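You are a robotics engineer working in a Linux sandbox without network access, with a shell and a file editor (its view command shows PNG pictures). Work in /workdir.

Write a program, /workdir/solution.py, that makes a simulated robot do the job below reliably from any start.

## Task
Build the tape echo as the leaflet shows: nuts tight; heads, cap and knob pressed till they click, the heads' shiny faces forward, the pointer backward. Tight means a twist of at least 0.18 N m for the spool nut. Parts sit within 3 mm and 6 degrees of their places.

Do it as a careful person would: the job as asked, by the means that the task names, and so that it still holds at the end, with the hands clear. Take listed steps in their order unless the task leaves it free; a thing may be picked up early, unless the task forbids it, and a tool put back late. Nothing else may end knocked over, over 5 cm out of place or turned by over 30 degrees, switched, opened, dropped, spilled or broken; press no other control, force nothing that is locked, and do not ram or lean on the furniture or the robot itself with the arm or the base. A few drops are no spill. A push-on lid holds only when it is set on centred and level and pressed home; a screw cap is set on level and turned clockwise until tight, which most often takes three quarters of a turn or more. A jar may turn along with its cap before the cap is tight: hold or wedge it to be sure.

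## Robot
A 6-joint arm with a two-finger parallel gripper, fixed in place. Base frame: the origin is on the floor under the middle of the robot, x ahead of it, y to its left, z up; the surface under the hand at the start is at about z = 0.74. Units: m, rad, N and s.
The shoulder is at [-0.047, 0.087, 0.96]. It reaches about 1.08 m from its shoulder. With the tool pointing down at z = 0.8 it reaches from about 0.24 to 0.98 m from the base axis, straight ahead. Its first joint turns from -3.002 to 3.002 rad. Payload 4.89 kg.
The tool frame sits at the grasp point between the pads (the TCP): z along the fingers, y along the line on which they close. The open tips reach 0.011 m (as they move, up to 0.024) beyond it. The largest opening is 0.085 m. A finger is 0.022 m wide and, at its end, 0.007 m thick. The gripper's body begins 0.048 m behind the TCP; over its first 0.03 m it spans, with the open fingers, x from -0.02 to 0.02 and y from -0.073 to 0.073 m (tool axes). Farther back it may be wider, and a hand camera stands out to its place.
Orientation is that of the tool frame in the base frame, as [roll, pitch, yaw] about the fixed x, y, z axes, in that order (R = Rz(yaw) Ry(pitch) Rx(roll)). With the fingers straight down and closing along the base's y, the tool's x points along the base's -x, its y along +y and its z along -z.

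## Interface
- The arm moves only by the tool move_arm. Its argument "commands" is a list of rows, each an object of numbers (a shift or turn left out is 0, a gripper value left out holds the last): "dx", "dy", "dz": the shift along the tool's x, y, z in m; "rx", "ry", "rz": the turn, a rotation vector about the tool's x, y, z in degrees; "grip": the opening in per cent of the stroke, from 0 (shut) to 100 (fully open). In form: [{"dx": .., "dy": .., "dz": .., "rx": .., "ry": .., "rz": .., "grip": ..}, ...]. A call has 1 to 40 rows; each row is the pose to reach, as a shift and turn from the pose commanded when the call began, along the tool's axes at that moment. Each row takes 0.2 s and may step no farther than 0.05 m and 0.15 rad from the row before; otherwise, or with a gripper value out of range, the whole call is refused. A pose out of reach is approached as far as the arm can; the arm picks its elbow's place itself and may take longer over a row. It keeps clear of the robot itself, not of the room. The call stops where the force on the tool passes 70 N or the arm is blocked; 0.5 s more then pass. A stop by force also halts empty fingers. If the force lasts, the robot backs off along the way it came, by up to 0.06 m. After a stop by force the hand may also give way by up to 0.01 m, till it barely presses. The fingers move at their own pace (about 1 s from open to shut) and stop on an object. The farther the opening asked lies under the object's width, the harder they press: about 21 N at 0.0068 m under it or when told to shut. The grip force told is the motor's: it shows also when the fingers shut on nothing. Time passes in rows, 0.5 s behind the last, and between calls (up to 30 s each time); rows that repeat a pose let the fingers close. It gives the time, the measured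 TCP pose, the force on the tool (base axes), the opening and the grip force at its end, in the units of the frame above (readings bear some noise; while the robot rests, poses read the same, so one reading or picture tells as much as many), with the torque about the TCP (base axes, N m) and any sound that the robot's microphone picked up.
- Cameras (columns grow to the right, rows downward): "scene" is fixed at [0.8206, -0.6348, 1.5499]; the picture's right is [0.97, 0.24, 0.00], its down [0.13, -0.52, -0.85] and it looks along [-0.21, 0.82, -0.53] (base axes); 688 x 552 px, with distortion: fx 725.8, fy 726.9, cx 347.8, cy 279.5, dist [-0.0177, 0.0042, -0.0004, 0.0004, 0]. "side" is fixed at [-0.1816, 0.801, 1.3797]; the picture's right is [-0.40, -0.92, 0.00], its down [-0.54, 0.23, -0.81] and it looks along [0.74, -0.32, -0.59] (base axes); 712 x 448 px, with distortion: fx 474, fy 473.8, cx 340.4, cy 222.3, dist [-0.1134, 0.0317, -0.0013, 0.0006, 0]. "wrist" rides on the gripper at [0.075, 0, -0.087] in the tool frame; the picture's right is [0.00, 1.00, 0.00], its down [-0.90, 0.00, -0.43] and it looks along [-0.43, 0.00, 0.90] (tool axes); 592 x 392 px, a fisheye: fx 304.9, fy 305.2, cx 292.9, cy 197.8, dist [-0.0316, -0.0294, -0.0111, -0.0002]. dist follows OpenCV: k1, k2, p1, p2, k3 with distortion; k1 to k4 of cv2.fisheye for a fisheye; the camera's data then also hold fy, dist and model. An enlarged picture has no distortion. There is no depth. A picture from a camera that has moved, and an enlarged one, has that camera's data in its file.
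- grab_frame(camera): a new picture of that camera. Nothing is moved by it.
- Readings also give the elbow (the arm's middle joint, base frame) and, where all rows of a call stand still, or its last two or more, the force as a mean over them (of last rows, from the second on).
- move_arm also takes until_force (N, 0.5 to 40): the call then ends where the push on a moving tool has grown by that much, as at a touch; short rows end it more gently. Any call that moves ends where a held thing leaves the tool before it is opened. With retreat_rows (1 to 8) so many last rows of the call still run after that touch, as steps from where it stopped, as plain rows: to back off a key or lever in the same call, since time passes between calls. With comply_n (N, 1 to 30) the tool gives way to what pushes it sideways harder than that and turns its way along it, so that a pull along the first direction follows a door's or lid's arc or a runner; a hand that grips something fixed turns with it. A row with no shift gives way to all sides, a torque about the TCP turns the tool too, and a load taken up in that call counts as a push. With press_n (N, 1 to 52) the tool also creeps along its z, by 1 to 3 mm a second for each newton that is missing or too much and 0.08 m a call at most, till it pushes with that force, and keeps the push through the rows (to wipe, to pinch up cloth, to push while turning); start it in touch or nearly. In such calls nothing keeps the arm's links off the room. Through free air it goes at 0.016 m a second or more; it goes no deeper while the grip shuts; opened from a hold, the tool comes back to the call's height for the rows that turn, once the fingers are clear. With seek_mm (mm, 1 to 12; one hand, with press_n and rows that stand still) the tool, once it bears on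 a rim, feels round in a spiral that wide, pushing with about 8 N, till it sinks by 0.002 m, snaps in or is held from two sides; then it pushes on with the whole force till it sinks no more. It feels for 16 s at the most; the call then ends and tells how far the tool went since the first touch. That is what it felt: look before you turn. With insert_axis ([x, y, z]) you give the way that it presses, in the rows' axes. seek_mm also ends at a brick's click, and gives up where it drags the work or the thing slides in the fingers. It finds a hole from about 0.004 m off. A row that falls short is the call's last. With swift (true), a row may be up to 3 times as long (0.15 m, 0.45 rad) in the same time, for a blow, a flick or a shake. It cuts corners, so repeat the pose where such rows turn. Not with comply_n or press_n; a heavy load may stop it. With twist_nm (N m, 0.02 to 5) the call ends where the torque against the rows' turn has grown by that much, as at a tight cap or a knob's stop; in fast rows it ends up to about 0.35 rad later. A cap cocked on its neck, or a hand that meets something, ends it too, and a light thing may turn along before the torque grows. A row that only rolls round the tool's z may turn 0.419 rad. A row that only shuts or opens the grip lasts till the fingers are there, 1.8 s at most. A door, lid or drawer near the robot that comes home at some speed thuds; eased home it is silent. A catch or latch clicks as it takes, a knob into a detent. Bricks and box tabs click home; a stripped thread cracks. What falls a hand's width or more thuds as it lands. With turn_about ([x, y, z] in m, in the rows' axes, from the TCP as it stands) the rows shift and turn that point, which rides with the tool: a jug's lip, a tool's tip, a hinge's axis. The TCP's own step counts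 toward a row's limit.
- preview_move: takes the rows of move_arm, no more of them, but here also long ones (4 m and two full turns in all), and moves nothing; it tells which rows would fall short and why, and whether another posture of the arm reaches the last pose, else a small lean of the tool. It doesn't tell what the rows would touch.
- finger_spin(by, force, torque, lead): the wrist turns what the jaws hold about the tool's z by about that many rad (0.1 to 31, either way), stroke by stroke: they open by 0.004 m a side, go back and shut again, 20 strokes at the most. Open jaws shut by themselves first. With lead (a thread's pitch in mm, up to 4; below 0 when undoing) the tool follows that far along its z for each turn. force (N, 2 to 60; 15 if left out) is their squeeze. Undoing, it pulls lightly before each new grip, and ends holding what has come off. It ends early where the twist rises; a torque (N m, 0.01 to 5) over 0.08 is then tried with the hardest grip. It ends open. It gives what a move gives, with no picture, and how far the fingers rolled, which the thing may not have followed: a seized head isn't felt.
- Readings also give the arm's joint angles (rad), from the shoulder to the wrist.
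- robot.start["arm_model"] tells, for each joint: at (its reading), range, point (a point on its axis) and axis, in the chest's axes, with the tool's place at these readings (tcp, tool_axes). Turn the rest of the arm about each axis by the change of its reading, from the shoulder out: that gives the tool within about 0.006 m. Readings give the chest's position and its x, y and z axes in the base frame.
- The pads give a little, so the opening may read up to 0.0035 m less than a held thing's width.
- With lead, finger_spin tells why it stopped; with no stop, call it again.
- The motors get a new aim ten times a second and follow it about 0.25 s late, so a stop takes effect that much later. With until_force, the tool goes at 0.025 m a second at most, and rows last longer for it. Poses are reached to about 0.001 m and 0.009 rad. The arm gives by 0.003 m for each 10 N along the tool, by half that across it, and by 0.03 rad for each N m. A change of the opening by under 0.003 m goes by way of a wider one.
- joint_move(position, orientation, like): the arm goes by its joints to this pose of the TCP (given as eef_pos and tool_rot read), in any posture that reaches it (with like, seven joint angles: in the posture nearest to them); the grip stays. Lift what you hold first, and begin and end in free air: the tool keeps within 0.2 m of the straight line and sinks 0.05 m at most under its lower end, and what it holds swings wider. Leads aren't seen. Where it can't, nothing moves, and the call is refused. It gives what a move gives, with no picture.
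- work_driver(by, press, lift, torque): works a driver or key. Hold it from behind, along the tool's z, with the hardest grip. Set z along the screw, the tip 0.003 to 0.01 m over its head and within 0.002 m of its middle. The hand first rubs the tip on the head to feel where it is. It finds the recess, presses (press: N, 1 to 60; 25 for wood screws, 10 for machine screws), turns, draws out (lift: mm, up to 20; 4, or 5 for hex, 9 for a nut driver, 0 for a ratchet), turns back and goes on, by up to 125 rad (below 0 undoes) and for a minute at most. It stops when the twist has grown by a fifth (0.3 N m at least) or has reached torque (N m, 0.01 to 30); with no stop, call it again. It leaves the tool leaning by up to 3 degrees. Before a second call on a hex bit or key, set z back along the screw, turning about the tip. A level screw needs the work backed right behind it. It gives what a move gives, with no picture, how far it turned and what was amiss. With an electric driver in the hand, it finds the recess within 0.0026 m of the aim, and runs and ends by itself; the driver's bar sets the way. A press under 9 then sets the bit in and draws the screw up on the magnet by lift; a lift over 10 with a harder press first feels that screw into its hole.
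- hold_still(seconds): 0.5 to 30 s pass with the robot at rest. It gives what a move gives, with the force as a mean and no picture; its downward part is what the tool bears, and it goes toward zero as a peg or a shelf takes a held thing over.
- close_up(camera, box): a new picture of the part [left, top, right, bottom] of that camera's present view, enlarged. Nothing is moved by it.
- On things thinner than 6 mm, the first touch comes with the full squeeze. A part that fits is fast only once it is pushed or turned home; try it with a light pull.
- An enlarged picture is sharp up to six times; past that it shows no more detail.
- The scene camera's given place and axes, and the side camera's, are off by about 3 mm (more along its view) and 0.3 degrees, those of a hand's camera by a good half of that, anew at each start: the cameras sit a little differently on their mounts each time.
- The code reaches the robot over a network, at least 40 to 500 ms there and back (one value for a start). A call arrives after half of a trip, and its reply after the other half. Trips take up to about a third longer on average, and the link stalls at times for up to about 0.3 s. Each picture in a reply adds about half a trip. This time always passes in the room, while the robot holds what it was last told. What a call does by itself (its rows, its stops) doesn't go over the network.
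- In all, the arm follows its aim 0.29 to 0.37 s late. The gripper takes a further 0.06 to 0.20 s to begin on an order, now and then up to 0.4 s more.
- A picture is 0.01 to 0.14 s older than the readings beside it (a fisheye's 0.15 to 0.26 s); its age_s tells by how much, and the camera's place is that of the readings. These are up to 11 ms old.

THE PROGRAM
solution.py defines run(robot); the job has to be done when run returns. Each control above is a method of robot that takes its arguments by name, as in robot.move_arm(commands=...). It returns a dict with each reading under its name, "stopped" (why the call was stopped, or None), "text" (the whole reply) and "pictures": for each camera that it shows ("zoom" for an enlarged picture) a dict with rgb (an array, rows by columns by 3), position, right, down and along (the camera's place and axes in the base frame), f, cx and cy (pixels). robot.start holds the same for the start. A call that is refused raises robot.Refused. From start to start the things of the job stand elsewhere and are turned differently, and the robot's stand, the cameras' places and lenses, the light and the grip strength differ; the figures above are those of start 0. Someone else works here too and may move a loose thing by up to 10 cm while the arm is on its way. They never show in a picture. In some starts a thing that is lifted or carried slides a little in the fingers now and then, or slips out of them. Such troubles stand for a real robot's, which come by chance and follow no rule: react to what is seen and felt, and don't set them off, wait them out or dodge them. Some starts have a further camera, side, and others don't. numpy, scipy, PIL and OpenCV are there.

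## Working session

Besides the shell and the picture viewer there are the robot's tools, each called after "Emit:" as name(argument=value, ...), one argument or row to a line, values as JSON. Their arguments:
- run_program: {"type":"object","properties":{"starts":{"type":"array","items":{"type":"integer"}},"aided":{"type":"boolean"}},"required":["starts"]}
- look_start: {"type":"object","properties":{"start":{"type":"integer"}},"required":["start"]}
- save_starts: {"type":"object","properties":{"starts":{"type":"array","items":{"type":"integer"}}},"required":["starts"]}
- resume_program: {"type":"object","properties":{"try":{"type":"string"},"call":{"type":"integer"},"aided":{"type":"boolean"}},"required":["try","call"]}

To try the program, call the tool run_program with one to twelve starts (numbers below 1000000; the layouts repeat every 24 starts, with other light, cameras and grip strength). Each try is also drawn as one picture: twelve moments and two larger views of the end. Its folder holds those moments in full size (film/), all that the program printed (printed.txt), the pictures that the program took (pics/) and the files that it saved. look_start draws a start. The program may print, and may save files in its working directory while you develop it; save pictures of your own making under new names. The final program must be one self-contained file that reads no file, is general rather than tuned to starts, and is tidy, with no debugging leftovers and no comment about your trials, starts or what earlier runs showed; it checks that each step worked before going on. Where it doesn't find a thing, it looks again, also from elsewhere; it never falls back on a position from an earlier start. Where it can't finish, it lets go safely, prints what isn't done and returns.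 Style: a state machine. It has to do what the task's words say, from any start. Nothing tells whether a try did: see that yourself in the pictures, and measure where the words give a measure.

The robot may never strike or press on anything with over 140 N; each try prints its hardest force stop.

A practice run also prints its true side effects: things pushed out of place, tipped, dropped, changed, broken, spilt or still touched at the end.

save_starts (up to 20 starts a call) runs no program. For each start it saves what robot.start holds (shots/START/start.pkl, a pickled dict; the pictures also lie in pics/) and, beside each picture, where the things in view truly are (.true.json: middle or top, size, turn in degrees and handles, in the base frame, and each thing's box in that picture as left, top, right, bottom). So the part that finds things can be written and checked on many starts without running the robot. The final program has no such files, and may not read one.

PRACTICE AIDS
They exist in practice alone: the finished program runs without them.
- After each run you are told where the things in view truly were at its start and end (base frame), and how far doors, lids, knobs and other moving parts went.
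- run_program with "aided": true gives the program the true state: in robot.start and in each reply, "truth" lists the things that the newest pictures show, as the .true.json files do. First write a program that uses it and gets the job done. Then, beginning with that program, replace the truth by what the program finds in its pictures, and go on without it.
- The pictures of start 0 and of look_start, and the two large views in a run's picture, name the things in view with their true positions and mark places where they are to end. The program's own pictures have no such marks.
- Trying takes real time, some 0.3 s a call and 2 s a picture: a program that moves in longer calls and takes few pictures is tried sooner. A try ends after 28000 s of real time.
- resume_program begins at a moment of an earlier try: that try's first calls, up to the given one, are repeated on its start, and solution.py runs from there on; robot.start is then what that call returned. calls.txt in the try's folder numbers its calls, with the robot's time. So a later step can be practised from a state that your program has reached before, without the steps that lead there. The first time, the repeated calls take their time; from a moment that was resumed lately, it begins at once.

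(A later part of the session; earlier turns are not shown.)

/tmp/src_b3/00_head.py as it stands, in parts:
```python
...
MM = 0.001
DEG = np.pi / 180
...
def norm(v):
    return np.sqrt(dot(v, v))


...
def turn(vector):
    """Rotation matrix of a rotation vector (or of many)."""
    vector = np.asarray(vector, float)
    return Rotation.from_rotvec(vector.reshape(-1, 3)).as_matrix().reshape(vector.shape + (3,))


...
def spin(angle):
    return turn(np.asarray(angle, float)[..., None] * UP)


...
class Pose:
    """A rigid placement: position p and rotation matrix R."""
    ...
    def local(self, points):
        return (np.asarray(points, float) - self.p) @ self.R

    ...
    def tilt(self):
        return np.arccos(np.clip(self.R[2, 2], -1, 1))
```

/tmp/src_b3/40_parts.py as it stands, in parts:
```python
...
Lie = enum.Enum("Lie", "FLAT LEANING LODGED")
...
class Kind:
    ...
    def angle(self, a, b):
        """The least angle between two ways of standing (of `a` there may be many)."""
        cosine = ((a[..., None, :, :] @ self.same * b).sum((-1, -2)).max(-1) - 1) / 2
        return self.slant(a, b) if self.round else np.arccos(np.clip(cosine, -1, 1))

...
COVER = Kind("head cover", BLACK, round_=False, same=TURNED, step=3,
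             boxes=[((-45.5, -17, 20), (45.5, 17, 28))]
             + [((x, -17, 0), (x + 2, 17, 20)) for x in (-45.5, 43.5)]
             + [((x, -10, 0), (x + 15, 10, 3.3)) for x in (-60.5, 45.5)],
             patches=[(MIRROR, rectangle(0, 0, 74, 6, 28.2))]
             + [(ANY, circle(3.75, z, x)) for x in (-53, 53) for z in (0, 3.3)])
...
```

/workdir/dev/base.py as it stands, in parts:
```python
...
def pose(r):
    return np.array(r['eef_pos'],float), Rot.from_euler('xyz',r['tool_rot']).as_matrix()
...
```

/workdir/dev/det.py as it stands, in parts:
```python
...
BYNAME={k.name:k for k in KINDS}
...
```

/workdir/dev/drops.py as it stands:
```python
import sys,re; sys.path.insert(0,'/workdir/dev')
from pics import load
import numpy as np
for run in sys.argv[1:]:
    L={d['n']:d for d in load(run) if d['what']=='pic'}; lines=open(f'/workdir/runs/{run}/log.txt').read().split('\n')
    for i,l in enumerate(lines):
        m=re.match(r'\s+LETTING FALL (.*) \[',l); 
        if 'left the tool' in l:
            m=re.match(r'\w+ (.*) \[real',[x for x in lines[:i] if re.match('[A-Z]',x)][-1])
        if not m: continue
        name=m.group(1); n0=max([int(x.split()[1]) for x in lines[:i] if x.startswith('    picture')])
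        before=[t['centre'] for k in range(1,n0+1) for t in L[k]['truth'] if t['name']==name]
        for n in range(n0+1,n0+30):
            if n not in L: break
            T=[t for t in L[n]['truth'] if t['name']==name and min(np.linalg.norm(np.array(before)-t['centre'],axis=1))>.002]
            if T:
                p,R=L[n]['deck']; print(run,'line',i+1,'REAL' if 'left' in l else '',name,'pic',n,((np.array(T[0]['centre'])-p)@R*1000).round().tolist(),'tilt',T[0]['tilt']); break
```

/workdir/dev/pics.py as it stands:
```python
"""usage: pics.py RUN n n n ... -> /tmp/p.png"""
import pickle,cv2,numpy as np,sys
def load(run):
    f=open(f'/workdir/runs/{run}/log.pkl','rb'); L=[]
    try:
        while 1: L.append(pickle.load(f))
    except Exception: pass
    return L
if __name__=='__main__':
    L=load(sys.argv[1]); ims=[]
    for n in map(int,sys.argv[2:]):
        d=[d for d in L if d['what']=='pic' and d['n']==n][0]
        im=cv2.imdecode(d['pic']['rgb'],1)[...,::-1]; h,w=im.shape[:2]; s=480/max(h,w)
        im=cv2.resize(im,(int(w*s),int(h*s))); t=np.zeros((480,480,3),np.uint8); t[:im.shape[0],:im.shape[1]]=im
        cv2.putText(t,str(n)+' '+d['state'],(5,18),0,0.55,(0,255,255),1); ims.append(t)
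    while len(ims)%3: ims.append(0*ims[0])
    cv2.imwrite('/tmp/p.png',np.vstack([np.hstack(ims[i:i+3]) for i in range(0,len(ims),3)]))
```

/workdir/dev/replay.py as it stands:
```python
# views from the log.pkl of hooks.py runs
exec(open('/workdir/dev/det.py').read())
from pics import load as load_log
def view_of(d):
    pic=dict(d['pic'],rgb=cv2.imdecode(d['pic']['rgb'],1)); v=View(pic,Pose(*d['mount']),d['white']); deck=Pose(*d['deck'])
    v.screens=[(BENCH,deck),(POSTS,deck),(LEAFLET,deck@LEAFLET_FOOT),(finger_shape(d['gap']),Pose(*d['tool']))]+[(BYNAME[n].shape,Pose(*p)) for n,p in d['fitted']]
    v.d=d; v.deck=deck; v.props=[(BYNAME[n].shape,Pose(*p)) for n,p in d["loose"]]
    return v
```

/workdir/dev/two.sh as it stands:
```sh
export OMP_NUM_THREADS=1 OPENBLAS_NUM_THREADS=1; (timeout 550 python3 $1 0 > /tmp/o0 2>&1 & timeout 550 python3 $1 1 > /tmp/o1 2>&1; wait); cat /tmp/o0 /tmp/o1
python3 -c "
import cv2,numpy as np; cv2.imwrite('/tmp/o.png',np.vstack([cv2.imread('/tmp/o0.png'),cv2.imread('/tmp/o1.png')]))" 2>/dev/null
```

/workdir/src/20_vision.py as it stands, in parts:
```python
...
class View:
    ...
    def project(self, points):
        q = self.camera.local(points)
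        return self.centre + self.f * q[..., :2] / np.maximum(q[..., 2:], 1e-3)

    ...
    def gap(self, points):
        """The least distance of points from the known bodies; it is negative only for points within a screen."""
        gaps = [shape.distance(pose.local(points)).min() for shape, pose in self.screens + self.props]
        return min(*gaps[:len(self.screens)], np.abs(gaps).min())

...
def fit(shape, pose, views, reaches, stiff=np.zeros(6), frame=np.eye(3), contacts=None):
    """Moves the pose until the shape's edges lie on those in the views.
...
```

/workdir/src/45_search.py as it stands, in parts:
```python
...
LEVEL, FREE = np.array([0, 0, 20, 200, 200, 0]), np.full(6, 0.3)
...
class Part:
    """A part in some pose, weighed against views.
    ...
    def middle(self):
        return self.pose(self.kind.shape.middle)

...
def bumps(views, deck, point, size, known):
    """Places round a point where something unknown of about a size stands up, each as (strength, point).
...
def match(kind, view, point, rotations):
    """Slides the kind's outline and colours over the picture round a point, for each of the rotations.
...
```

```bash
cd /workdir; cat > /tmp/t2.py <<'E'
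exec(open('/workdir/dev/replay.py').read())
L={d['n']:d for d in load_log('024_start51') if d['what']=='pic'}
for n in range(95,204):
    d=L[n]; deck=Pose(*d['deck'])
    T=[(deck.local(t['centre'])/MM).round().tolist() for t in d['truth'] if t['name']=='guide roller' and t['tilt']>20]
    if T: print(n,d['state'],round(d['t']),(deck.local(d['point'])/MM).round().tolist(),T,[(n_,(deck.local(p[0])/MM).round().tolist()) for n_,p in d['loose'] if n_ in('roller cap','guide roller')])
E
python3 /tmp/t2.py | cut -c1-250; python3 dev/drops.py 024_start45 024_start47 024_start48 024_start49 024_start52 024_start53
```

```text
96 SEARCH guide roller 824 [86.0, -91.0, -50.0] [[108.0, -153.0, -51.0]] [('guide roller', [251.0, -31.0, -50.0]), ('roller cap', [384.0, -109.0, -62.0])]
97 SEARCH guide roller 828 [86.0, -91.0, -50.0] [[108.0, -153.0, -51.0]] [('guide roller', [251.0, -31.0, -50.0]), ('roller cap', [384.0, -109.0, -62.0])]
98 SEARCH guide roller 834 [60.0, -0.0, 0.0] [[108.0, -153.0, -51.0]] [('guide roller', [251.0, -31.0, -50.0]), ('roller cap', [384.0, -109.0, -62.0]), ('roller cap', [105.0, -150.0, -53.0])]
99 SEARCH guide roller 838 [60.0, -0.0, 0.0] [[108.0, -153.0, -51.0]] [('guide roller', [251.0, -31.0, -50.0]), ('roller cap', [384.0, -109.0, -62.0]), ('roller cap', [105.0, -150.0, -53.0])]
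100 INSPECT guide roller 854 [-45.0, -24.0, 11.0] [[108.0, -153.0, -51.0]] [('guide roller', [251.0, -31.0, -50.0]), ('roller cap', [384.0, -109.0, -62.0]), ('roller cap', [105.0, -150.0, -53.0]), ('guide roller', [-45.0, -16.0, 11.0])]
101 INSPECT guide roller 854 [-45.0, -24.0, 11.0] [[108.0, -153.0, -51.0]] [('guide roller', [251.0, -31.0, -50.0]), ('roller cap', [384.0, -109.0, -62.0]), ('roller cap', [105.0, -150.0, -53.0])]
102 INSPECT guide roller 858 [-5.0, -69.0, 43.0] [[108.0, -153.0, -51.0]] [('guide roller', [251.0, -31.0, -50.0]), ('roller cap', [384.0, -109.0, -62.0]), ('roller cap', [105.0, -150.0, -53.0]), ('guide roller', [-5.0, -78.0, 45.0])]
103 INSPECT guide roller 858 [-5.0, -69.0, 43.0] [[108.0, -153.0, -51.0]] [('guide roller', [251.0, -31.0, -50.0]), ('roller cap', [384.0, -109.0, -62.0]), ('roller cap', [105.0, -150.0, -53.0])]
104 SEARCH guide roller 863 [0.0, -180.0, -62.0] [[108.0, -153.0, -51.0]] [('guide roller', [251.0, -31.0, -50.0]), ('roller cap', [384.0, -109.0, -62.0]), ('roller cap', [105.0, -150.0, -53.0])]
105 SEARCH guide roller 867 [0.0, -180.0, -62.0] [[108.0, -153.0, -51.0]] [('guide roller', [251.0, -31.0, -50.0]), ('roller cap', [384.0, -109.0, -62.0]), ('roller cap', [105.0, -150.0, -53.0])]
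106 SEARCH guide roller 872 [170.0, -190.0, -62.0] [[108.0, -153.0, -51.0]] [('guide roller', [251.0, -31.0, -50.0]), ('roller cap', [384.0, -109.0, -62.0]), ('roller cap', [105.0, -150.0, -53.0])]
107 SEARCH guide roller 875 [170.0, -190.0, -62.0] [[108.0, -153.0, -51.0]] [('guide roller', [251.0, -31.0, -50.0]), ('roller cap', [384.0, -109.0, -62.0]), ('roller cap', [105.0, -150.0, -53.0])]
108 SEARCH guide roller 890 [210.0, -40.0, -50.0] [[108.0, -153.0, -51.0]] [('guide roller', [251.0, -31.0, -50.0]), ('roller cap', [384.0, -109.0, -62.0]), ('roller cap', [105.0, -150.0, -53.0])]
109 SEARCH guide roller 893 [210.0, -40.0, -50.0] [[108.0, -153.0, -51.0]] [('guide roller', [251.0, -31.0, -50.0]), ('roller cap', [384.0, -109.0, -62.0]), ('roller cap', [105.0, -150.0, -53.0])]
110 SEARCH guide roller 910 [-60.0, -0.0, 0.0] [[108.0, -153.0, -51.0]] [('guide roller', [251.0, -31.0, -50.0]), ('roller cap', [384.0, -109.0, -62.0]), ('roller cap', [105.0, -150.0, -53.0])]
111 SEARCH guide roller 913 [-60.0, -0.0, 0.0] [[108.0, -153.0, -51.0]] [('guide roller', [251.0, -31.0, -50.0]), ('roller cap', [384.0, -109.0, -62.0]), ('roller cap', [105.0, -150.0, -53.0])]
112 INSPECT guide roller 946 [3.0, 9.0, 9.0] [[108.0, -153.0, -51.0]] [('guide roller', [251.0, -31.0, -50.0]), ('roller cap', [384.0, -109.0, -62.0]), ('roller cap', [105.0, -150.0, -53.0]), ('guide roller', [3.0, 9.0, 0.0])]
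113 INSPECT guide roller 952 [3.0, 9.0, 9.0] [[108.0, -153.0, -51.0]] [('guide roller', [251.0, -31.0, -50.0]), ('roller cap', [384.0, -109.0, -62.0]), ('roller cap', [105.0, -150.0, -53.0]), ('guide roller', [3.0, 9.0, 0.0])]
114 INSPECT guide roller 965 [3.0, 9.0, 9.0] [[108.0, -153.0, -51.0]] [('guide roller', [251.0, -31.0, -50.0]), ('roller cap', [384.0, -109.0, -62.0]), ('roller cap', [105.0, -150.0, -53.0]), ('guide roller', [3.0, 9.0, 0.0])]
115 INSPECT guide roller 965 [3.0, 9.0, 9.0] [[108.0, -153.0, -51.0]] [('guide roller', [251.0, -31.0, -50.0]), ('roller cap', [384.0, -109.0, -62.0]), ('roller cap', [105.0, -150.0, -53.0])]
116 INSPECT guide roller 977 [-15.0, -2.0, 11.0] [[108.0, -153.0, -51.0]] [('guide roller', [251.0, -31.0, -50.0]), ('roller cap', [384.0, -109.0, -62.0]), ('roller cap', [105.0, -150.0, -53.0]), ('guide roller', [-12.0, 5.0, 6.0])]
117 INSPECT guide roller 983 [-15.0, -2.0, 11.0] [[108.0, -153.0, -51.0]] [('guide roller', [251.0, -31.0, -50.0]), ('roller cap', [384.0, -109.0, -62.0]), ('roller cap', [105.0, -150.0, -53.0]), ('guide roller', [-12.0, 5.0, 6.0])]
118 INSPECT guide roller 995 [-15.0, -2.0, 11.0] [[108.0, -153.0, -51.0]] [('guide roller', [251.0, -31.0, -50.0]), ('roller cap', [384.0, -109.0, -62.0]), ('roller cap', [105.0, -150.0, -53.0]), ('guide roller', [-12.0, 5.0, 6.0])]
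119 INSPECT guide roller 995 [-15.0, -2.0, 11.0] [[108.0, -153.0, -51.0]] [('guide roller', [251.0, -31.0, -50.0]), ('roller cap', [384.0, -109.0, -62.0]), ('roller cap', [105.0, -150.0, -53.0])]
120 SEARCH guide roller 1008 [170.0, -300.0, -62.0] [[108.0, -153.0, -51.0]] [('guide roller', [251.0, -31.0, -50.0]), ('roller cap', [384.0, -109.0, -62.0]), ('roller cap', [105.0, -150.0, -53.0])]
121 SEARCH guide roller 1011 [170.0, -300.0, -62.0] [[108.0, -153.0, -51.0]] [('guide roller', [251.0, -31.0, -50.0]), ('roller cap', [384.0, -109.0, -62.0]), ('roller cap', [105.0, -150.0, -53.0])]
122 SEARCH guide roller 1018 [0.0, -300.0, -62.0] [[108.0, -153.0, -51.0]] [('guide roller', [251.0, -31.0, -50.0]), ('roller cap', [384.0, -109.0, -62.0]), ('roller cap', [105.0, -150.0, -53.0])]
123 SEARCH guide roller 1022 [0.0, -300.0, -62.0] [[108.0, -153.0, -51.0]] [('guide roller', [251.0, -31.0, -50.0]), ('roller cap', [384.0, -109.0, -62.0]), ('roller cap', [105.0, -150.0, -53.0])]
124 SEARCH guide roller 1030 [220.0, 110.0, -62.0] [[108.0, -153.0, -51.0]] [('guide roller', [251.0, -31.0, -50.0]), ('roller cap', [384.0, -109.0, -62.0]), ('roller cap', [105.0, -150.0, -53.0])]
125 SEARCH guide roller 1034 [220.0, 110.0, -62.0] [[108.0, -153.0, -51.0]] [('guide roller', [251.0, -31.0, -50.0]), ('roller cap', [384.0, -109.0, -62.0]), ('roller cap', [105.0, -150.0, -53.0])]
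126 SEARCH guide roller 1056 [340.0, -190.0, -62.0] [[108.0, -153.0, -51.0]] [('guide roller', [251.0, -31.0, -50.0]), ('roller cap', [384.0, -109.0, -62.0]), ('roller cap', [105.0, -150.0, -53.0])]
127 SEARCH guide roller 1060 [340.0, -190.0, -62.0] [[108.0, -153.0, -51.0]] [('guide roller', [251.0, -31.0, -50.0]), ('roller cap', [384.0, -109.0, -62.0]), ('roller cap', [105.0, -150.0, -53.0])]
128 SEARCH guide roller 1077 [-170.0, -190.0, -62.0] [[108.0, -153.0, -51.0]] [('guide roller', [251.0, -31.0, -50.0]), ('roller cap', [384.0, -109.0, -62.0]), ('roller cap', [105.0, -150.0, -53.0])]
129 SEARCH guide roller 1080 [-170.0, -190.0, -62.0] [[108.0, -153.0, -51.0]] [('guide roller', [251.0, -31.0, -50.0]), ('roller cap', [384.0, -109.0, -62.0]), ('roller cap', [105.0, -150.0, -53.0])]
130 SEARCH guide roller 1086 [-210.0, -40.0, -50.0] [[108.0, -153.0, -51.0]] [('guide roller', [251.0, -31.0, -50.0]), ('roller cap', [384.0, -109.0, -62.0]), ('roller cap', [105.0, -150.0, -53.0])]
131 SEARCH guide roller 1089 [-210.0, -40.0, -50.0] [[108.0, -153.0, -51.0]] [('guide roller', [251.0, -31.0, -50.0]), ('roller cap', [384.0, -109.0, -62.0]), ('roller cap', [105.0, -150.0, -53.0])]
132 INSPECT guide roller 1098 [-82.0, 0.0, 6.0] [[108.0, -153.0, -51.0]] [('guide roller', [251.0, -31.0, -50.0]), ('roller cap', [384.0, -109.0, -62.0]), ('roller cap', [105.0, -150.0, -53.0]), ('guide roller', [-82.0, 8.0, 8.0])]
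133 INSPECT guide roller 1104 [-82.0, 0.0, 6.0] [[108.0, -153.0, -51.0]] [('guide roller', [251.0, -31.0, -50.0]), ('roller cap', [384.0, -109.0, -62.0]), ('roller cap', [105.0, -150.0, -53.0]), ('guide roller', [-82.0, 8.0, 8.0])]
134 INSPECT guide roller 1104 [-82.0, 0.0, 6.0] [[108.0, -153.0, -51.0]] [('guide roller', [251.0, -31.0, -50.0]), ('roller cap', [384.0, -109.0, -62.0]), ('roller cap', [105.0, -150.0, -53.0])]
135 SEARCH guide roller 1115 [390.0, -40.0, -62.0] [[108.0, -153.0, -51.0]] [('guide roller', [251.0, -31.0, -50.0]), ('roller cap', [384.0, -109.0, -62.0]), ('roller cap', [105.0, -150.0, -53.0])]
136 SEARCH guide roller 1120 [390.0, -40.0, -62.0] [[108.0, -153.0, -51.0]] [('guide roller', [251.0, -31.0, -50.0]), ('roller cap', [384.0, -109.0, -62.0]), ('roller cap', [105.0, -150.0, -53.0])]
137 SEARCH guide roller 1131 [340.0, -300.0, -62.0] [[108.0, -153.0, -51.0]] [('guide roller', [251.0, -31.0, -50.0]), ('roller cap', [384.0, -109.0, -62.0]), ('roller cap', [105.0, -150.0, -53.0])]
138 SEARCH guide roller 1135 [340.0, -300.0, -62.0] [[108.0, -153.0, -51.0]] [('guide roller', [251.0, -31.0, -50.0]), ('roller cap', [384.0, -109.0, -62.0]), ('roller cap', [105.0, -150.0, -53.0])]
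139 SEARCH guide roller 1141 [-170.0, -300.0, -62.0] [[108.0, -153.0, -51.0]] [('guide roller', [251.0, -31.0, -50.0]), ('roller cap', [384.0, -109.0, -62.0]), ('roller cap', [105.0, -150.0, -53.0])]
140 SEARCH guide roller 1144 [-170.0, -300.0, -62.0] [[108.0, -153.0, -51.0]] [('guide roller', [251.0, -31.0, -50.0]), ('roller cap', [384.0, -109.0, -62.0]), ('roller cap', [105.0, -150.0, -53.0])]
141 SEARCH guide roller 1150 [-220.0, 110.0, -62.0] [[108.0, -153.0, -51.0]] [('guide roller', [251.0, -31.0, -50.0]), ('roller cap', [384.0, -109.0, -62.0]), ('roller cap', [105.0, -150.0, -53.0])]
142 SEARCH guide roller 1154 [-220.0, 110.0, -62.0] [[108.0, -153.0, -51.0]] [('guide roller', [251.0, -31.0, -50.0]), ('roller cap', [384.0, -109.0, -62.0]), ('roller cap', [105.0, -150.0, -53.0])]
143 INSPECT guide roller 1170 [-134.0, 120.0, -15.0] [[108.0, -153.0, -51.0]] [('guide roller', [251.0, -31.0, -50.0]), ('roller cap', [384.0, -109.0, -62.0]), ('roller cap', [105.0, -150.0, -53.0]), ('guide roller', [-134.0, 121.0, -23.0])]
144 INSPECT guide roller 1176 [-134.0, 120.0, -15.0] [[108.0, -153.0, -51.0]] [('guide roller', [251.0, -31.0, -50.0]), ('roller cap', [384.0, -109.0, -62.0]), ('roller cap', [105.0, -150.0, -53.0]), ('guide roller', [-134.0, 121.0, -23.0])]
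145 INSPECT guide roller 1183 [-134.0, 120.0, -15.0] [[108.0, -153.0, -51.0]] [('guide roller', [251.0, -31.0, -50.0]), ('roller cap', [384.0, -109.0, -62.0]), ('roller cap', [105.0, -150.0, -53.0]), ('guide roller', [-134.0, 121.0, -23.0])]
146 INSPECT guide roller 1183 [-134.0, 120.0, -15.0] [[108.0, -153.0, -51.0]] [('guide roller', [251.0, -31.0, -50.0]), ('roller cap', [384.0, -109.0, -62.0]), ('roller cap', [105.0, -150.0, -53.0])]
147 SEARCH guide roller 1189 [390.0, 120.0, -62.0] [[108.0, -153.0, -51.0]] [('guide roller', [251.0, -31.0, -50.0]), ('roller cap', [384.0, -109.0, -62.0]), ('roller cap', [105.0, -150.0, -53.0])]
148 SEARCH guide roller 1192 [390.0, 120.0, -62.0] [[108.0, -153.0, -51.0]] [('guide roller', [251.0, -31.0, -50.0]), ('roller cap', [384.0, -109.0, -62.0]), ('roller cap', [105.0, -150.0, -53.0])]
149 INSPECT guide roller 1209 [379.0, -7.0, -51.0] [[108.0, -153.0, -51.0]] [('guide roller', [251.0, -31.0, -50.0]), ('roller cap', [384.0, -109.0, -62.0]), ('roller cap', [105.0, -150.0, -53.0]), ('guide roller', [372.0, -2.0, -51.0])]
150 INSPECT guide roller 1209 [379.0, -7.0, -51.0] [[108.0, -153.0, -51.0]] [('guide roller', [251.0, -31.0, -50.0]), ('roller cap', [384.0, -109.0, -62.0]), ('roller cap', [105.0, -150.0, -53.0])]
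151 SEARCH guide roller 1218 [520.0, -140.0, -62.0] [[108.0, -153.0, -51.0]] [('guide roller', [251.0, -31.0, -50.0]), ('roller cap', [384.0, -109.0, -62.0]), ('roller cap', [105.0, -150.0, -53.0])]
152 SEARCH guide roller 1223 [520.0, -140.0, -62.0] [[108.0, -153.0, -51.0]] [('guide roller', [251.0, -31.0, -50.0]), ('roller cap', [384.0, -109.0, -62.0]), ('roller cap', [105.0, -150.0, -53.0])]
153 SEARCH guide roller 1242 [-340.0, -190.0, -62.0] [[108.0, -153.0, -51.0]] [('guide roller', [251.0, -31.0, -50.0]), ('roller cap', [384.0, -109.0, -62.0]), ('roller cap', [105.0, -150.0, -53.0])]
154 SEARCH guide roller 1245 [-340.0, -190.0, -62.0] [[108.0, -153.0, -51.0]] [('guide roller', [251.0, -31.0, -50.0]), ('roller cap', [384.0, -109.0, -62.0]), ('roller cap', [105.0, -150.0, -53.0])]
155 SEARCH guide roller 1255 [520.0, -0.0, -62.0] [[108.0, -153.0, -51.0]] [('guide roller', [251.0, -31.0, -50.0]), ('roller cap', [384.0, -109.0, -62.0]), ('roller cap', [105.0, -150.0, -53.0])]
156 SEARCH guide roller 1260 [520.0, -0.0, -62.0] [[108.0, -153.0, -51.0]] [('guide roller', [251.0, -31.0, -50.0]), ('roller cap', [384.0, -109.0, -62.0]), ('roller cap', [105.0, -150.0, -53.0])]
157 SEARCH guide roller 1282 [-370.0, -40.0, -50.0] [[108.0, -153.0, -51.0]] [('guide roller', [251.0, -31.0, -50.0]), ('roller cap', [384.0, -109.0, -62.0]), ('roller cap', [105.0, -150.0, -53.0])]
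158 SEARCH guide roller 1286 [-370.0, -40.0, -50.0] [[108.0, -153.0, -51.0]] [('guide roller', [251.0, -31.0, -50.0]), ('roller cap', [384.0, -109.0, -62.0]), ('roller cap', [105.0, -150.0, -53.0])]
159 SEARCH guide roller 1298 [510.0, -300.0, -62.0] [[108.0, -153.0, -51.0]] [('guide roller', [251.0, -31.0, -50.0]), ('roller cap', [384.0, -109.0, -62.0]), ('roller cap', [105.0, -150.0, -53.0])]
160 SEARCH guide roller 1301 [510.0, -300.0, -62.0] [[108.0, -153.0, -51.0]] [('guide roller', [251.0, -31.0, -50.0]), ('roller cap', [384.0, -109.0, -62.0]), ('roller cap', [105.0, -150.0, -53.0])]
161 INSPECT guide roller 1309 [251.0, -31.0, -42.0] [[108.0, -153.0, -51.0]] [('guide roller', [251.0, -31.0, -50.0]), ('roller cap', [384.0, -109.0, -62.0]), ('roller cap', [105.0, -150.0, -53.0])]
162 INSPECT guide roller 1309 [251.0, -32.0, -41.0] [[108.0, -153.0, -51.0]] [('guide roller', [251.0, -32.0, -50.0]), ('roller cap', [384.0, -109.0, -62.0]), ('roller cap', [105.0, -150.0, -53.0])]
163 PICK guide roller 1319 [251.0, -32.0, -41.0] [[108.0, -153.0, -51.0]] [('guide roller', [251.0, -32.0, -50.0]), ('roller cap', [384.0, -109.0, -62.0]), ('roller cap', [105.0, -150.0, -53.0])]
164 CARRY guide roller 1330 [111.0, -12.0, 53.0] [[108.0, -153.0, -51.0]] [('guide roller', [251.0, -32.0, -50.0]), ('roller cap', [384.0, -109.0, -62.0]), ('roller cap', [105.0, -150.0, -53.0])]
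165 CHECK guide roller 1345 [112.0, -12.0, 12.0] [[108.0, -153.0, -51.0]] [('roller cap', [384.0, -109.0, -62.0]), ('roller cap', [105.0, -150.0, -53.0])]
166 INSPECT capstan sleeve 1348 [223.0, 68.0, -41.0] [[108.0, -153.0, -51.0]] [('roller cap', [384.0, -109.0, -62.0]), ('roller cap', [105.0, -150.0, -53.0])]
167 INSPECT capstan sleeve 1348 [223.0, 67.0, -41.0] [[108.0, -153.0, -51.0]] [('roller cap', [384.0, -109.0, -62.0]), ('roller cap', [105.0, -150.0, -53.0])]
168 PICK capstan sleeve 1355 [223.0, 67.0, -41.0] [[108.0, -153.0, -51.0]] [('roller cap', [384.0, -109.0, -62.0]), ('roller cap', [105.0, -150.0, -53.0])]
169 CARRY capstan sleeve 1367 [66.0, -22.0, 53.0] [[108.0, -153.0, -51.0]] [('roller cap', [384.0, -109.0, -62.0]), ('roller cap', [105.0, -150.0, -53.0])]
170 CHECK capstan sleeve 1385 [66.0, -22.0, 13.0] [[108.0, -153.0, -51.0]] [('roller cap', [384.0, -109.0, -62.0]), ('roller cap', [105.0, -150.0, -53.0])]
171 INSPECT pinch roller 1389 [232.0, -161.0, -54.0] [[108.0, -153.0, -51.0]] [('roller cap', [384.0, -109.0, -62.0]), ('roller cap', [105.0, -150.0, -53.0])]
172 INSPECT pinch roller 1389 [232.0, -162.0, -54.0] [[108.0, -153.0, -51.0]] [('roller cap', [384.0, -109.0, -62.0]), ('roller cap', [105.0, -150.0, -53.0])]
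173 PICK pinch roller 1397 [232.0, -162.0, -54.0] [[108.0, -153.0, -51.0]] [('roller cap', [384.0, -109.0, -62.0]), ('roller cap', [105.0, -150.0, -53.0])]
174 CHECK pinch roller 1421 [66.0, -47.0, 12.0] [[108.0, -153.0, -51.0]] [('roller cap', [384.0, -109.0, -62.0]), ('roller cap', [105.0, -150.0, -53.0])]
175 CHECK pinch roller 1430 [66.0, -47.0, 12.0] [[108.0, -153.0, -51.0]] [('roller cap', [384.0, -109.0, -62.0]), ('roller cap', [105.0, -150.0, -53.0])]
176 CHECK pinch roller 1435 [66.0, -47.0, 12.0] [[108.0, -153.0, -51.0]] [('roller cap', [384.0, -109.0, -62.0]), ('roller cap', [105.0, -150.0, -53.0])]
177 SEARCH pinch roller 1441 [66.0, -47.0, 0.0] [[108.0, -153.0, -51.0]] [('roller cap', [384.0, -109.0, -62.0]), ('roller cap', [105.0, -150.0, -53.0])]
178 SEARCH pinch roller 1445 [66.0, -47.0, 0.0] [[108.0, -153.0, -51.0]] [('roller cap', [384.0, -109.0, -62.0]), ('roller cap', [105.0, -150.0, -53.0])]
179 INSPECT pinch roller 1458 [58.0, -82.0, 15.0] [[108.0, -153.0, -51.0]] [('roller cap', [384.0, -109.0, -62.0]), ('roller cap', [105.0, -150.0, -53.0])]
180 INSPECT pinch roller 1464 [58.0, -82.0, 15.0] [[108.0, -153.0, -51.0]] [('roller cap', [384.0, -109.0, -62.0]), ('roller cap', [105.0, -150.0, -53.0])]
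181 INSPECT pinch roller 1464 [58.0, -83.0, 15.0] [[108.0, -153.0, -51.0]] [('roller cap', [384.0, -109.0, -62.0]), ('roller cap', [105.0, -150.0, -53.0])]
182 PICK pinch roller 1478 [58.0, -83.0, 15.0] [[108.0, -153.0, -51.0]] [('roller cap', [384.0, -109.0, -62.0]), ('roller cap', [105.0, -150.0, -53.0])]
183 SET_DOWN pinch roller 1493 [0.0, -160.0, -28.0] [[108.0, -153.0, -51.0]] [('roller cap', [384.0, -109.0, -62.0]), ('roller cap', [105.0, -150.0, -53.0])]
184 INSPECT pinch roller 1508 [1.0, -160.0, -51.0] [[108.0, -153.0, -51.0]] [('roller cap', [384.0, -109.0, -62.0]), ('roller cap', [105.0, -150.0, -53.0])]
185 INSPECT pinch roller 1508 [2.0, -160.0, -54.0] [[108.0, -153.0, -51.0]] [('roller cap', [384.0, -109.0, -62.0]), ('roller cap', [105.0, -150.0, -53.0])]
186 PICK pinch roller 1516 [2.0, -160.0, -54.0] [[108.0, -153.0, -51.0]] [('roller cap', [384.0, -109.0, -62.0]), ('roller cap', [105.0, -150.0, -53.0])]
187 CARRY pinch roller 1529 [67.0, -47.0, 53.0] [[108.0, -153.0, -51.0]] [('roller cap', [384.0, -109.0, -62.0]), ('roller cap', [105.0, -150.0, -53.0])]
188 CHECK pinch roller 1548 [66.0, -47.0, 12.0] [[108.0, -153.0, -51.0]] [('roller cap', [384.0, -109.0, -62.0]), ('roller cap', [105.0, -150.0, -53.0])]
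189 INSPECT roller cap 1552 [110.0, -153.0, -53.0] [[108.0, -153.0, -51.0]] [('roller cap', [384.0, -109.0, -62.0]), ('roller cap', [105.0, -150.0, -53.0])]
190 INSPECT roller cap 1557 [110.0, -153.0, -53.0] [[108.0, -153.0, -51.0]] [('roller cap', [384.0, -109.0, -62.0]), ('roller cap', [105.0, -150.0, -53.0])]
191 INSPECT roller cap 1570 [110.0, -153.0, -53.0] [[108.0, -153.0, -51.0]] [('roller cap', [384.0, -109.0, -62.0]), ('roller cap', [105.0, -150.0, -53.0])]
192 INSPECT roller cap 1570 [111.0, -153.0, -53.0] [[108.0, -153.0, -51.0]] [('roller cap', [384.0, -109.0, -62.0]), ('roller cap', [116.0, -155.0, -53.0])]
193 PICK roller cap 1583 [111.0, -153.0, -53.0] [[108.0, -153.0, -51.0]] [('roller cap', [384.0, -109.0, -62.0]), ('roller cap', [116.0, -155.0, -53.0])]
194 SET_DOWN roller cap 1598 [120.0, -160.0, -27.0] [[121.0, -160.0, -24.0]] [('roller cap', [384.0, -109.0, -62.0]), ('roller cap', [116.0, -156.0, -53.0])]
195 INSPECT roller cap 1613 [120.0, -160.0, -52.0] [[124.0, -163.0, -53.0]] [('roller cap', [384.0, -109.0, -62.0]), ('roller cap', [123.0, -161.0, -57.0])]
196 INSPECT roller cap 1618 [120.0, -160.0, -52.0] [[124.0, -163.0, -53.0]] [('roller cap', [384.0, -109.0, -62.0]), ('roller cap', [123.0, -161.0, -57.0])]
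197 INSPECT roller cap 1630 [120.0, -160.0, -52.0] [[124.0, -163.0, -53.0]] [('roller cap', [384.0, -109.0, -62.0]), ('roller cap', [123.0, -161.0, -57.0])]
198 INSPECT roller cap 1630 [123.0, -163.0, -56.0] [[124.0, -163.0, -53.0]] [('roller cap', [384.0, -109.0, -62.0]), ('roller cap', [123.0, -163.0, -62.0])]
199 PICK roller cap 1645 [123.0, -163.0, -56.0] [[124.0, -163.0, -53.0]] [('roller cap', [384.0, -109.0, -62.0]), ('roller cap', [123.0, -163.0, -62.0])]
200 INSPECT roller cap 1676 [384.0, -109.0, -56.0] [[29.0, -133.0, -51.0]] [('roller cap', [384.0, -109.0, -62.0])]
201 INSPECT roller cap 1676 [383.0, -110.0, -56.0] [[29.0, -133.0, -51.0]] [('roller cap', [383.0, -110.0, -62.0])]
202 PICK roller cap 1687 [383.0, -110.0, -56.0] [[29.0, -133.0, -51.0]] [('roller cap', [383.0, -110.0, -62.0])]
203 SEARCH roller cap 1711 [128.0, -76.0, 0.0] [[29.0, -133.0, -51.0]] []
024_start45 line 80  erase head pic 24 [-142.0, -211.0, -53.0] tilt 90
024_start45 line 244  play head pic 53 [-86.0, -215.0, -53.0] tilt 90
024_start45 line 339  head cover pic 69 [-34.0, -34.0, 16.0] tilt 2
024_start45 line 383  head cover pic 78 [-33.0, -52.0, 16.0] tilt 0
024_start45 line 541  guide roller pic 107 [128.0, -59.0, 8.0] tilt 0
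024_start45 line 634  pinch roller pic 122 [27.0, -255.0, -47.0] tilt 90
024_start45 line 741  roller cap pic 143 [63.0, -134.0, -53.0] tilt 87
024_start45 line 804  roller cap pic 154 [-19.0, -148.0, -55.0] tilt 0
024_start45 line 882  full spool pic 166 [-80.0, 22.0, 22.0] tilt 39
024_start45 line 1037  spool nut pic 194 [130.0, -177.0, -56.0] tilt 180
024_start45 line 1196  spool nut pic 215 [-41.0, 51.0, 12.0] tilt 52
024_start45 line 1343  speed knob pic 234 [-13.0, 107.0, -37.0] tilt 99
024_start47 line 74  erase head pic 23 [-59.0, -191.0, -50.0] tilt 180
024_start47 line 231  play head pic 49 [-94.0, -149.0, -51.0] tilt 90
024_start47 line 321  head cover pic 65 [-42.0, -49.0, 26.0] tilt 24
024_start47 line 470  guide roller pic 119 [-27.0, -73.0, 39.0] tilt 4
024_start47 line 1045  pinch roller pic 273 [165.0, -46.0, -40.0] tilt 180
024_start47 line 1155  roller cap pic 293 [180.0, -45.0, -41.0] tilt 0
024_start47 line 1205  roller cap pic 302 [92.0, -80.0, 11.0] tilt 87
024_start47 line 1350  empty spool pic 326 [192.0, -69.0, -42.0] tilt 0
024_start47 line 1413  spool nut pic 336 [-176.0, -145.0, -54.0] tilt 180
024_start47 line 1658  spool nut pic 373 [97.0, 59.0, 27.0] tilt 0
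024_start47 line 2075  speed knob pic 474 [16.0, 41.0, 12.0] tilt 7
024_start48 line 132  record head pic 33 [-201.0, 14.0, -41.0] tilt 90
024_start48 line 319  head cover pic 67 [-127.0, -4.0, 0.0] tilt 40
024_start48 line 363  head cover pic 75 [-25.0, -42.0, 16.0] tilt 0
024_start48 line 469  guide roller pic 94 [-48.0, 4.0, 8.0] tilt 0
024_start48 line 563  capstan sleeve pic 110 [220.0, -53.0, -42.0] tilt 90
024_start48 line 699 REAL roller cap pic 141 [201.0, -65.0, -43.0] tilt 180
024_start48 line 734  roller cap pic 141 [201.0, -65.0, -43.0] tilt 180
024_start48 line 764  roller cap pic 146 [86.0, -75.0, 9.0] tilt 87
024_start48 line 932  spool nut pic 176 [-13.0, -385.0, -790.0] tilt 90
024_start48 line 1259  speed knob pic 259 [268.0, 11.0, -41.0] tilt 0
024_start49 line 79  erase head pic 24 [-91.0, -133.0, -53.0] tilt 90
024_start49 line 227  head cover pic 50 [-260.0, -15.0, -36.0] tilt 0
024_start49 line 261  head cover pic 56 [-147.0, -42.0, -8.0] tilt 29
024_start49 line 349  guide roller pic 74 [-9.0, -120.0, -54.0] tilt 0
024_start49 line 577  roller cap pic 113 [246.0, 43.0, -43.0] tilt 0
024_start49 line 610  roller cap pic 118 [162.0, -11.0, -41.0] tilt 87
024_start49 line 734  full spool pic 138 [-114.0, 54.0, 10.0] tilt 9
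024_start49 line 833  spool nut pic 155 [79.0, 113.0, -50.0] tilt 90
024_start49 line 1047  spool nut pic 225 [38.0, 61.0, 12.0] tilt 90
024_start49 line 1123 REAL spool nut pic 239 [156.0, -38.0, -44.0] tilt 0
024_start49 line 1219  speed knob pic 249 [178.0, -13.0, -41.0] tilt 180
024_start52 line 159 REAL play head pic 38 [-77.0, -128.0, -52.0] tilt 180
024_start52 line 276  head cover pic 59 [-129.0, -9.0, -2.0] tilt 41
024_start52 line 311  head cover pic 65 [-119.0, -168.0, -48.0] tilt 180
024_start52 line 477  guide roller pic 95 [236.0, -44.0, -42.0] tilt 0
024_start52 line 537  capstan sleeve pic 105 [257.0, 36.0, -41.0] tilt 180
024_start52 line 624  roller cap pic 120 [101.0, -156.0, -53.0] tilt 87
024_start52 line 687  roller cap pic 131 [116.0, -115.0, -53.0] tilt 90
024_start52 line 920  spool nut pic 164 [-20.0, 105.0, -44.0] tilt 0
024_start52 line 1311  speed knob pic 275 [205.0, 54.0, -37.0] tilt 96
024_start53 line 204  head cover pic 43 [-212.0, 46.0, -35.0] tilt 180
024_start53 line 304  head cover pic 61 [-117.0, -139.0, -47.0] tilt 180
024_start53 line 433  guide roller pic 83 [327.0, -28.0, -39.0] tilt 90
024_start53 line 768  roller cap pic 146 [115.0, -77.0, 10.0] tilt 90
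024_start53 line 851  roller cap pic 161 [35.0, -358.0, -792.0] tilt 90
024_start53 line 1582  spool nut pic 337 [3.0, 5.0, 7.0] tilt 0
024_start53 line 1685  speed knob pic 347 [220.0, -33.0, -40.0] tilt 0
```

```bash
cd /workdir; sed -n 321,375p runs/024_start47/log.txt | grep -v "^    [0-9]" | cut -c1-170; python3 dev/pics.py 024_start47 65 66 67 68 69 70
```

```text
   LETTING FALL head cover [-39.9, -32.3, 79.3]
RECOVER head cover [real 850 s, robot 510 s]
CHECK head cover [real 852 s, robot 513 s]
    picture 65
   on_post FLAT head cover sc 0.08 w 0.063 at [-18.0, -50.0, 20.2] tilt 0.0 yaw -0.3 | err [16.4, -17.3, -5.4] true tilt 24 yaw -38
    picture 66
   on_post FLAT head cover sc 0.09 w 0.079 at [-18.0, -50.0, 26.1] tilt 0.0 yaw -0.3 | err [16.4, -17.3, 0.5] true tilt 24 yaw -38
    picture 67
   on_post FLAT head cover sc 0.10 w 0.089 at [-18.0, -50.0, 26.1] tilt 0.0 yaw -0.2 | err [16.4, -17.3, 0.5] true tilt 24 yaw -38
CHOOSE head cover [real 869 s, robot 523 s]
SEARCH head cover [real 869 s, robot 523 s]
    picture 68
    picture 69
    picture 70
    picture 71
    picture 72
    picture 73
   stray LODG head cover sc 0.25 w 0.198 at [-49.0, -35.8, 43.0] tilt 123.6 yaw -17.4 | err [4.5, 14.6, 17.4] true tilt 24 yaw -38
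INSPECT head cover [real 1095 s, robot 578 s]
    picture 74
   recognise FLAT head cover sc 0.31 w 0.283 at [-44.5, -49.5, 14.1] tilt 0.0 yaw 142.8 | err [-2.0, 1.8, -11.5] true tilt 24 yaw -38
   recognise FLAT head cover sc 0.19 w 0.169 at [-41.3, -44.7, 14.1] tilt 180.0 yaw 144.0 | err [3.6, 2.9, -11.5] true tilt 24 yaw -38
    picture 75
   recognise FLAT head cover sc 0.28 w 0.254 at [-47.3, -49.9, 17.0] tilt 90.0 yaw -42.7 | err [-4.4, 3.4, -8.6] true tilt 24 yaw -38
   recognise FLAT head cover sc 0.18 w 0.177 at [-53.7, -52.6, 14.1] tilt 0.0 yaw 132.9 | err [-10.7, 6.1, -11.5] true tilt 24 yaw -38
    picture 76
   recognise FLAT head cover sc 0.19 w 0.186 at [-34.5, -63.3, 14.1] tilt 0.0 yaw 144.1 | err [-4.7, -15.1, -11.5] true tilt 24 yaw -38
   recognise FLAT head cover sc 0.16 w 0.141 at [-46.2, -51.6, 17.0] tilt 90.0 yaw 125.7 | err [-4.7, 1.5, -8.6] true tilt 24 yaw -38
    picture 77
   found FLAT speed knob sc 0.39 w 0.244 at [64.4, -139.9, -48.0] tilt 90.0 yaw 42.6 | err [-259.7, 40.9, -8.6] true tilt 0 yaw -83
CHOOSE head cover [real 1249 s, robot 622 s]
SEARCH head cover [real 1249 s, robot 622 s]
    picture 78
    picture 79
    picture 80
```

View /tmp/p.png

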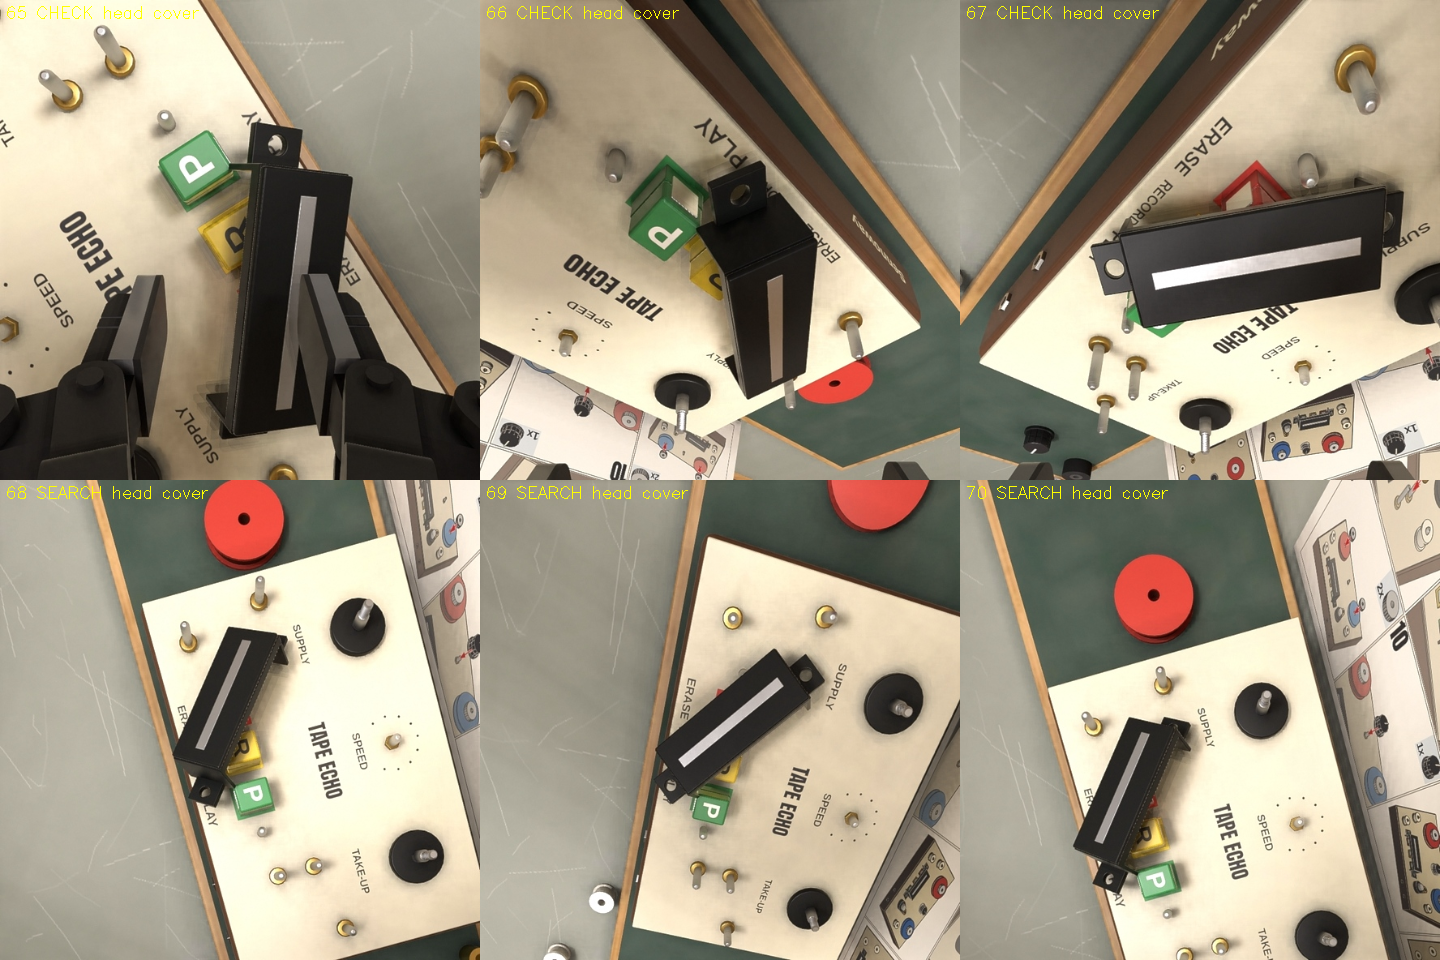

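```bash
cd /workdir; cat > /tmp/t3.py <<'E'
exec(open('/workdir/dev/replay.py').read())
kind=COVER
for run,nss in [(('021_start1',((162,163),(165,166),(167,168))),('024_start48',((67,68),))),(('024_start47',((68,69),(70,71),(75,74))),('024_start52',((59,60),)))][int(sys.argv[1])]:
  L={d['n']:d for d in load_log(run) if d['what']=='pic'}; T=None
  for ns in nss:
    ds=[L[n] for n in ns]; views=[view_of(d) for d in ds]; d=ds[0]; deck=views[0].deck
    if T is None:
        t=[t for x in ds for t in x['truth'] if t['name']==kind.name][-1]; F=[]
        for a in range(0,360,30):
            R=turn(t['tilt']*DEG*spin(a*DEG)[:,0])@spin(t['yaw']*DEG); P=fit(kind.shape,Pose(t['centre']-R@kind.shape.middle,R),views,np.array([6,5,4,3,2,1.5,1,.7])*MM,FREE); F.append(Part(kind,P,views))
        T=max(F,key=lambda p:p.score); print(run,'true score',T.score,(T.middle()-t['centre'])/MM,T.pose.tilt()/DEG,t['tilt'],'gap',views[0].gap(T.pose(kind.hull))/MM)
    known=[Part(BYNAME[n],Pose(*p)) for n,p in d['loose']+d['fitted'] if n!=kind.name]
    B=bumps(views,deck,d["point"],kind.shape.radius,known)
    print(ns,'score',round(Part(kind,T.pose,views).score,2),'bumps',[(round(a,2),((b-T.middle())/MM).round().tolist()) for a,b in B[:3]])
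    for b in [B[0][1],T.middle()] if B else [T.middle()]:
      for v in views:
        rot=kind.rotations[Lie.LODGED]; w,m=match(kind,v,b,rot); ang=kind.angle(rot,T.pose.R)/DEG; o=np.argsort(-w); near=np.flatnonzero(ang[o]<14)[0]
        print('    top',w[o[0]].round(2),'angles',ang[o[:8]].round().tolist(),'first near: rank',near,w[o[near]].round(2),'px err',norm(v.project(m[o[near]])-v.project(T.middle())).round())
E
sh dev/two.sh /tmp/t3.py
```

```text
021_start1 true score 0.5705380362571882 [-0.4757  0.3951 -1.6918] 31.08575763247217 30 gap -3.047458964634469
(162, 163) score 0.57 bumps [(np.float64(0.17), [16.0, 44.0, 11.0])]
    top 0.59 angles [121.0, 36.0, 96.0, 101.0, 109.0, 31.0, 22.0, 47.0] first near: rank 22 0.52 px err 14.0
    top 0.38 angles [74.0, 82.0, 73.0, 69.0, 71.0, 65.0, 104.0, 117.0] first near: rank 995 0.24 px err 50.0
    top 0.53 angles [102.0, 95.0, 100.0, 106.0, 99.0, 116.0, 116.0, 91.0] first near: rank 469 0.33 px err 114.0
    top 0.48 angles [65.0, 122.0, 78.0, 69.0, 77.0, 126.0, 51.0, 73.0] first near: rank 114 0.38 px err 15.0
(165, 166) score 0.38 bumps [(np.float64(0.16), [-21.0, -12.0, -39.0])]
    top 0.52 angles [110.0, 105.0, 107.0, 89.0, 102.0, 46.0, 117.0, 116.0] first near: rank 269 0.3 px err 14.0
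    top 0.55 angles [105.0, 100.0, 118.0, 108.0, 32.0, 131.0, 94.0, 95.0] first near: rank 409 0.3 px err 17.0
    top 0.5 angles [114.0, 110.0, 37.0, 109.0, 107.0, 31.0, 133.0, 22.0] first near: rank 24 0.42 px err 0.0
    top 0.49 angles [43.0, 94.0, 131.0, 32.0, 60.0, 127.0, 107.0, 126.0] first near: rank 15 0.45 px err 8.0
(167, 168) score 0.4 bumps [(np.float64(0.22), [-20.0, -48.0, -51.0])]
    top 0.5 angles [105.0, 95.0, 112.0, 129.0, 92.0, 100.0, 23.0, 107.0] first near: rank 94 0.31 px err 21.0
    top 0.45 angles [128.0, 118.0, 131.0, 70.0, 123.0, 45.0, 96.0, 103.0] first near: rank 278 0.29 px err 26.0
    top 0.51 angles [112.0, 33.0, 88.0, 31.0, 102.0, 110.0, 93.0, 115.0] first near: rank 50 0.38 px err 12.0
    top 0.51 angles [98.0, 105.0, 122.0, 47.0, 74.0, 140.0, 118.0, 82.0] first near: rank 38 0.43 px err 8.0
024_start48 true score 0.6862712795616315 [-1.0327  0.5903 -2.0294] 41.59877612723502 40 gap -2.8886807745977237
(67, 68) score 0.69 bumps [(np.float64(0.17), [17.0, -28.0, 12.0])]
    top 0.66 angles [105.0, 81.0, 101.0, 96.0, 79.0, 97.0, 78.0, 95.0] first near: rank 21 0.58 px err 6.0
    top 0.53 angles [108.0, 95.0, 90.0, 107.0, 112.0, 109.0, 94.0, 97.0] first near: rank 235 0.38 px err 4.0
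    top 0.57 angles [98.0, 115.0, 102.0, 141.0, 114.0, 79.0, 99.0, 138.0] first near: rank 183 0.36 px err 0.0
    top 0.56 angles [112.0, 108.0, 117.0, 109.0, 95.0, 122.0, 96.0, 103.0] first near: rank 98 0.45 px err 0.0
024_start47 true score 0.6224826057973729 [-0.7124  0.5889 -0.8032] 24.022643643891318 24 gap 1.070404262529245
(68, 69) score 0.62 bumps [(np.float64(0.24), [-14.0, 27.0, -15.0])]
    top 0.58 angles [79.0, 137.0, 85.0, 98.0, 89.0, 92.0, 101.0, 149.0] first near: rank 305 0.34 px err 22.0
    top 0.56 angles [126.0, 107.0, 98.0, 102.0, 104.0, 80.0, 76.0, 82.0] first near: rank 41 0.5 px err 7.0
    top 0.61 angles [79.0, 93.0, 126.0, 94.0, 101.0, 138.0, 42.0, 85.0] first near: rank 20 0.56 px err 0.0
    top 0.68 angles [115.0, 28.0, 102.0, 107.0, 14.0, 111.0, 104.0, 59.0] first near: rank 4 0.64 px err 0.0
(70, 71) score 0.63 bumps [(np.float64(0.23), [-15.0, 20.0, -15.0])]
    top 0.61 angles [59.0, 86.0, 74.0, 78.0, 71.0, 49.0, 49.0, 85.0] first near: rank 118 0.46 px err 13.0
    top 0.63 angles [104.0, 76.0, 107.0, 91.0, 111.0, 115.0, 96.0, 71.0] first near: rank 30 0.54 px err 6.0
    top 0.63 angles [73.0, 129.0, 130.0, 81.0, 79.0, 139.0, 126.0, 140.0] first near: rank 32 0.57 px err 9.0
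    top 0.67 angles [14.0, 23.0, 41.0, 119.0, 111.0, 115.0, 107.0, 126.0] first near: rank 0 0.67 px err 0.0
(75, 74) score 0.5 bumps [(np.float64(0.34), [-11.0, 40.0, -15.0])]
    top 0.6 angles [28.0, 32.0, 73.0, 82.0, 27.0, 157.0, 64.0, 55.0] first near: rank 50 0.42 px err 26.0
    top 0.57 angles [112.0, 109.0, 128.0, 113.0, 97.0, 107.0, 115.0, 128.0] first near: rank 225 0.38 px err 21.0
    top 0.67 angles [73.0, 82.0, 92.0, 47.0, 49.0, 27.0, 29.0, 64.0] first near: rank 12 0.58 px err 12.0
    top 0.65 angles [111.0, 107.0, 109.0, 114.0, 111.0, 22.0, 107.0, 119.0] first near: rank 52 0.58 px err 0.0
024_start52 true score 0.5461195485309831 [-1.6309 -0.042  -1.7077] 40.87901066043439 41 gap -2.7260194847850556
(59, 60) score 0.55 bumps [(np.float64(0.19), [-2.0, -10.0, 13.0])]
    top 0.6 angles [79.0, 118.0, 131.0, 85.0, 76.0, 111.0, 121.0, 85.0] first near: rank 68 0.49 px err 3.0
    top 0.62 angles [118.0, 109.0, 102.0, 121.0, 97.0, 107.0, 65.0, 95.0] first near: rank 45 0.55 px err 9.0
    top 0.43 angles [139.0, 79.0, 146.0, 141.0, 144.0, 73.0, 69.0, 143.0] first near: rank 186 0.31 px err 8.0
    top 0.51 angles [94.0, 90.0, 96.0, 117.0, 110.0, 106.0, 118.0, 103.0] first near: rank 91 0.42 px err 0.0
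```

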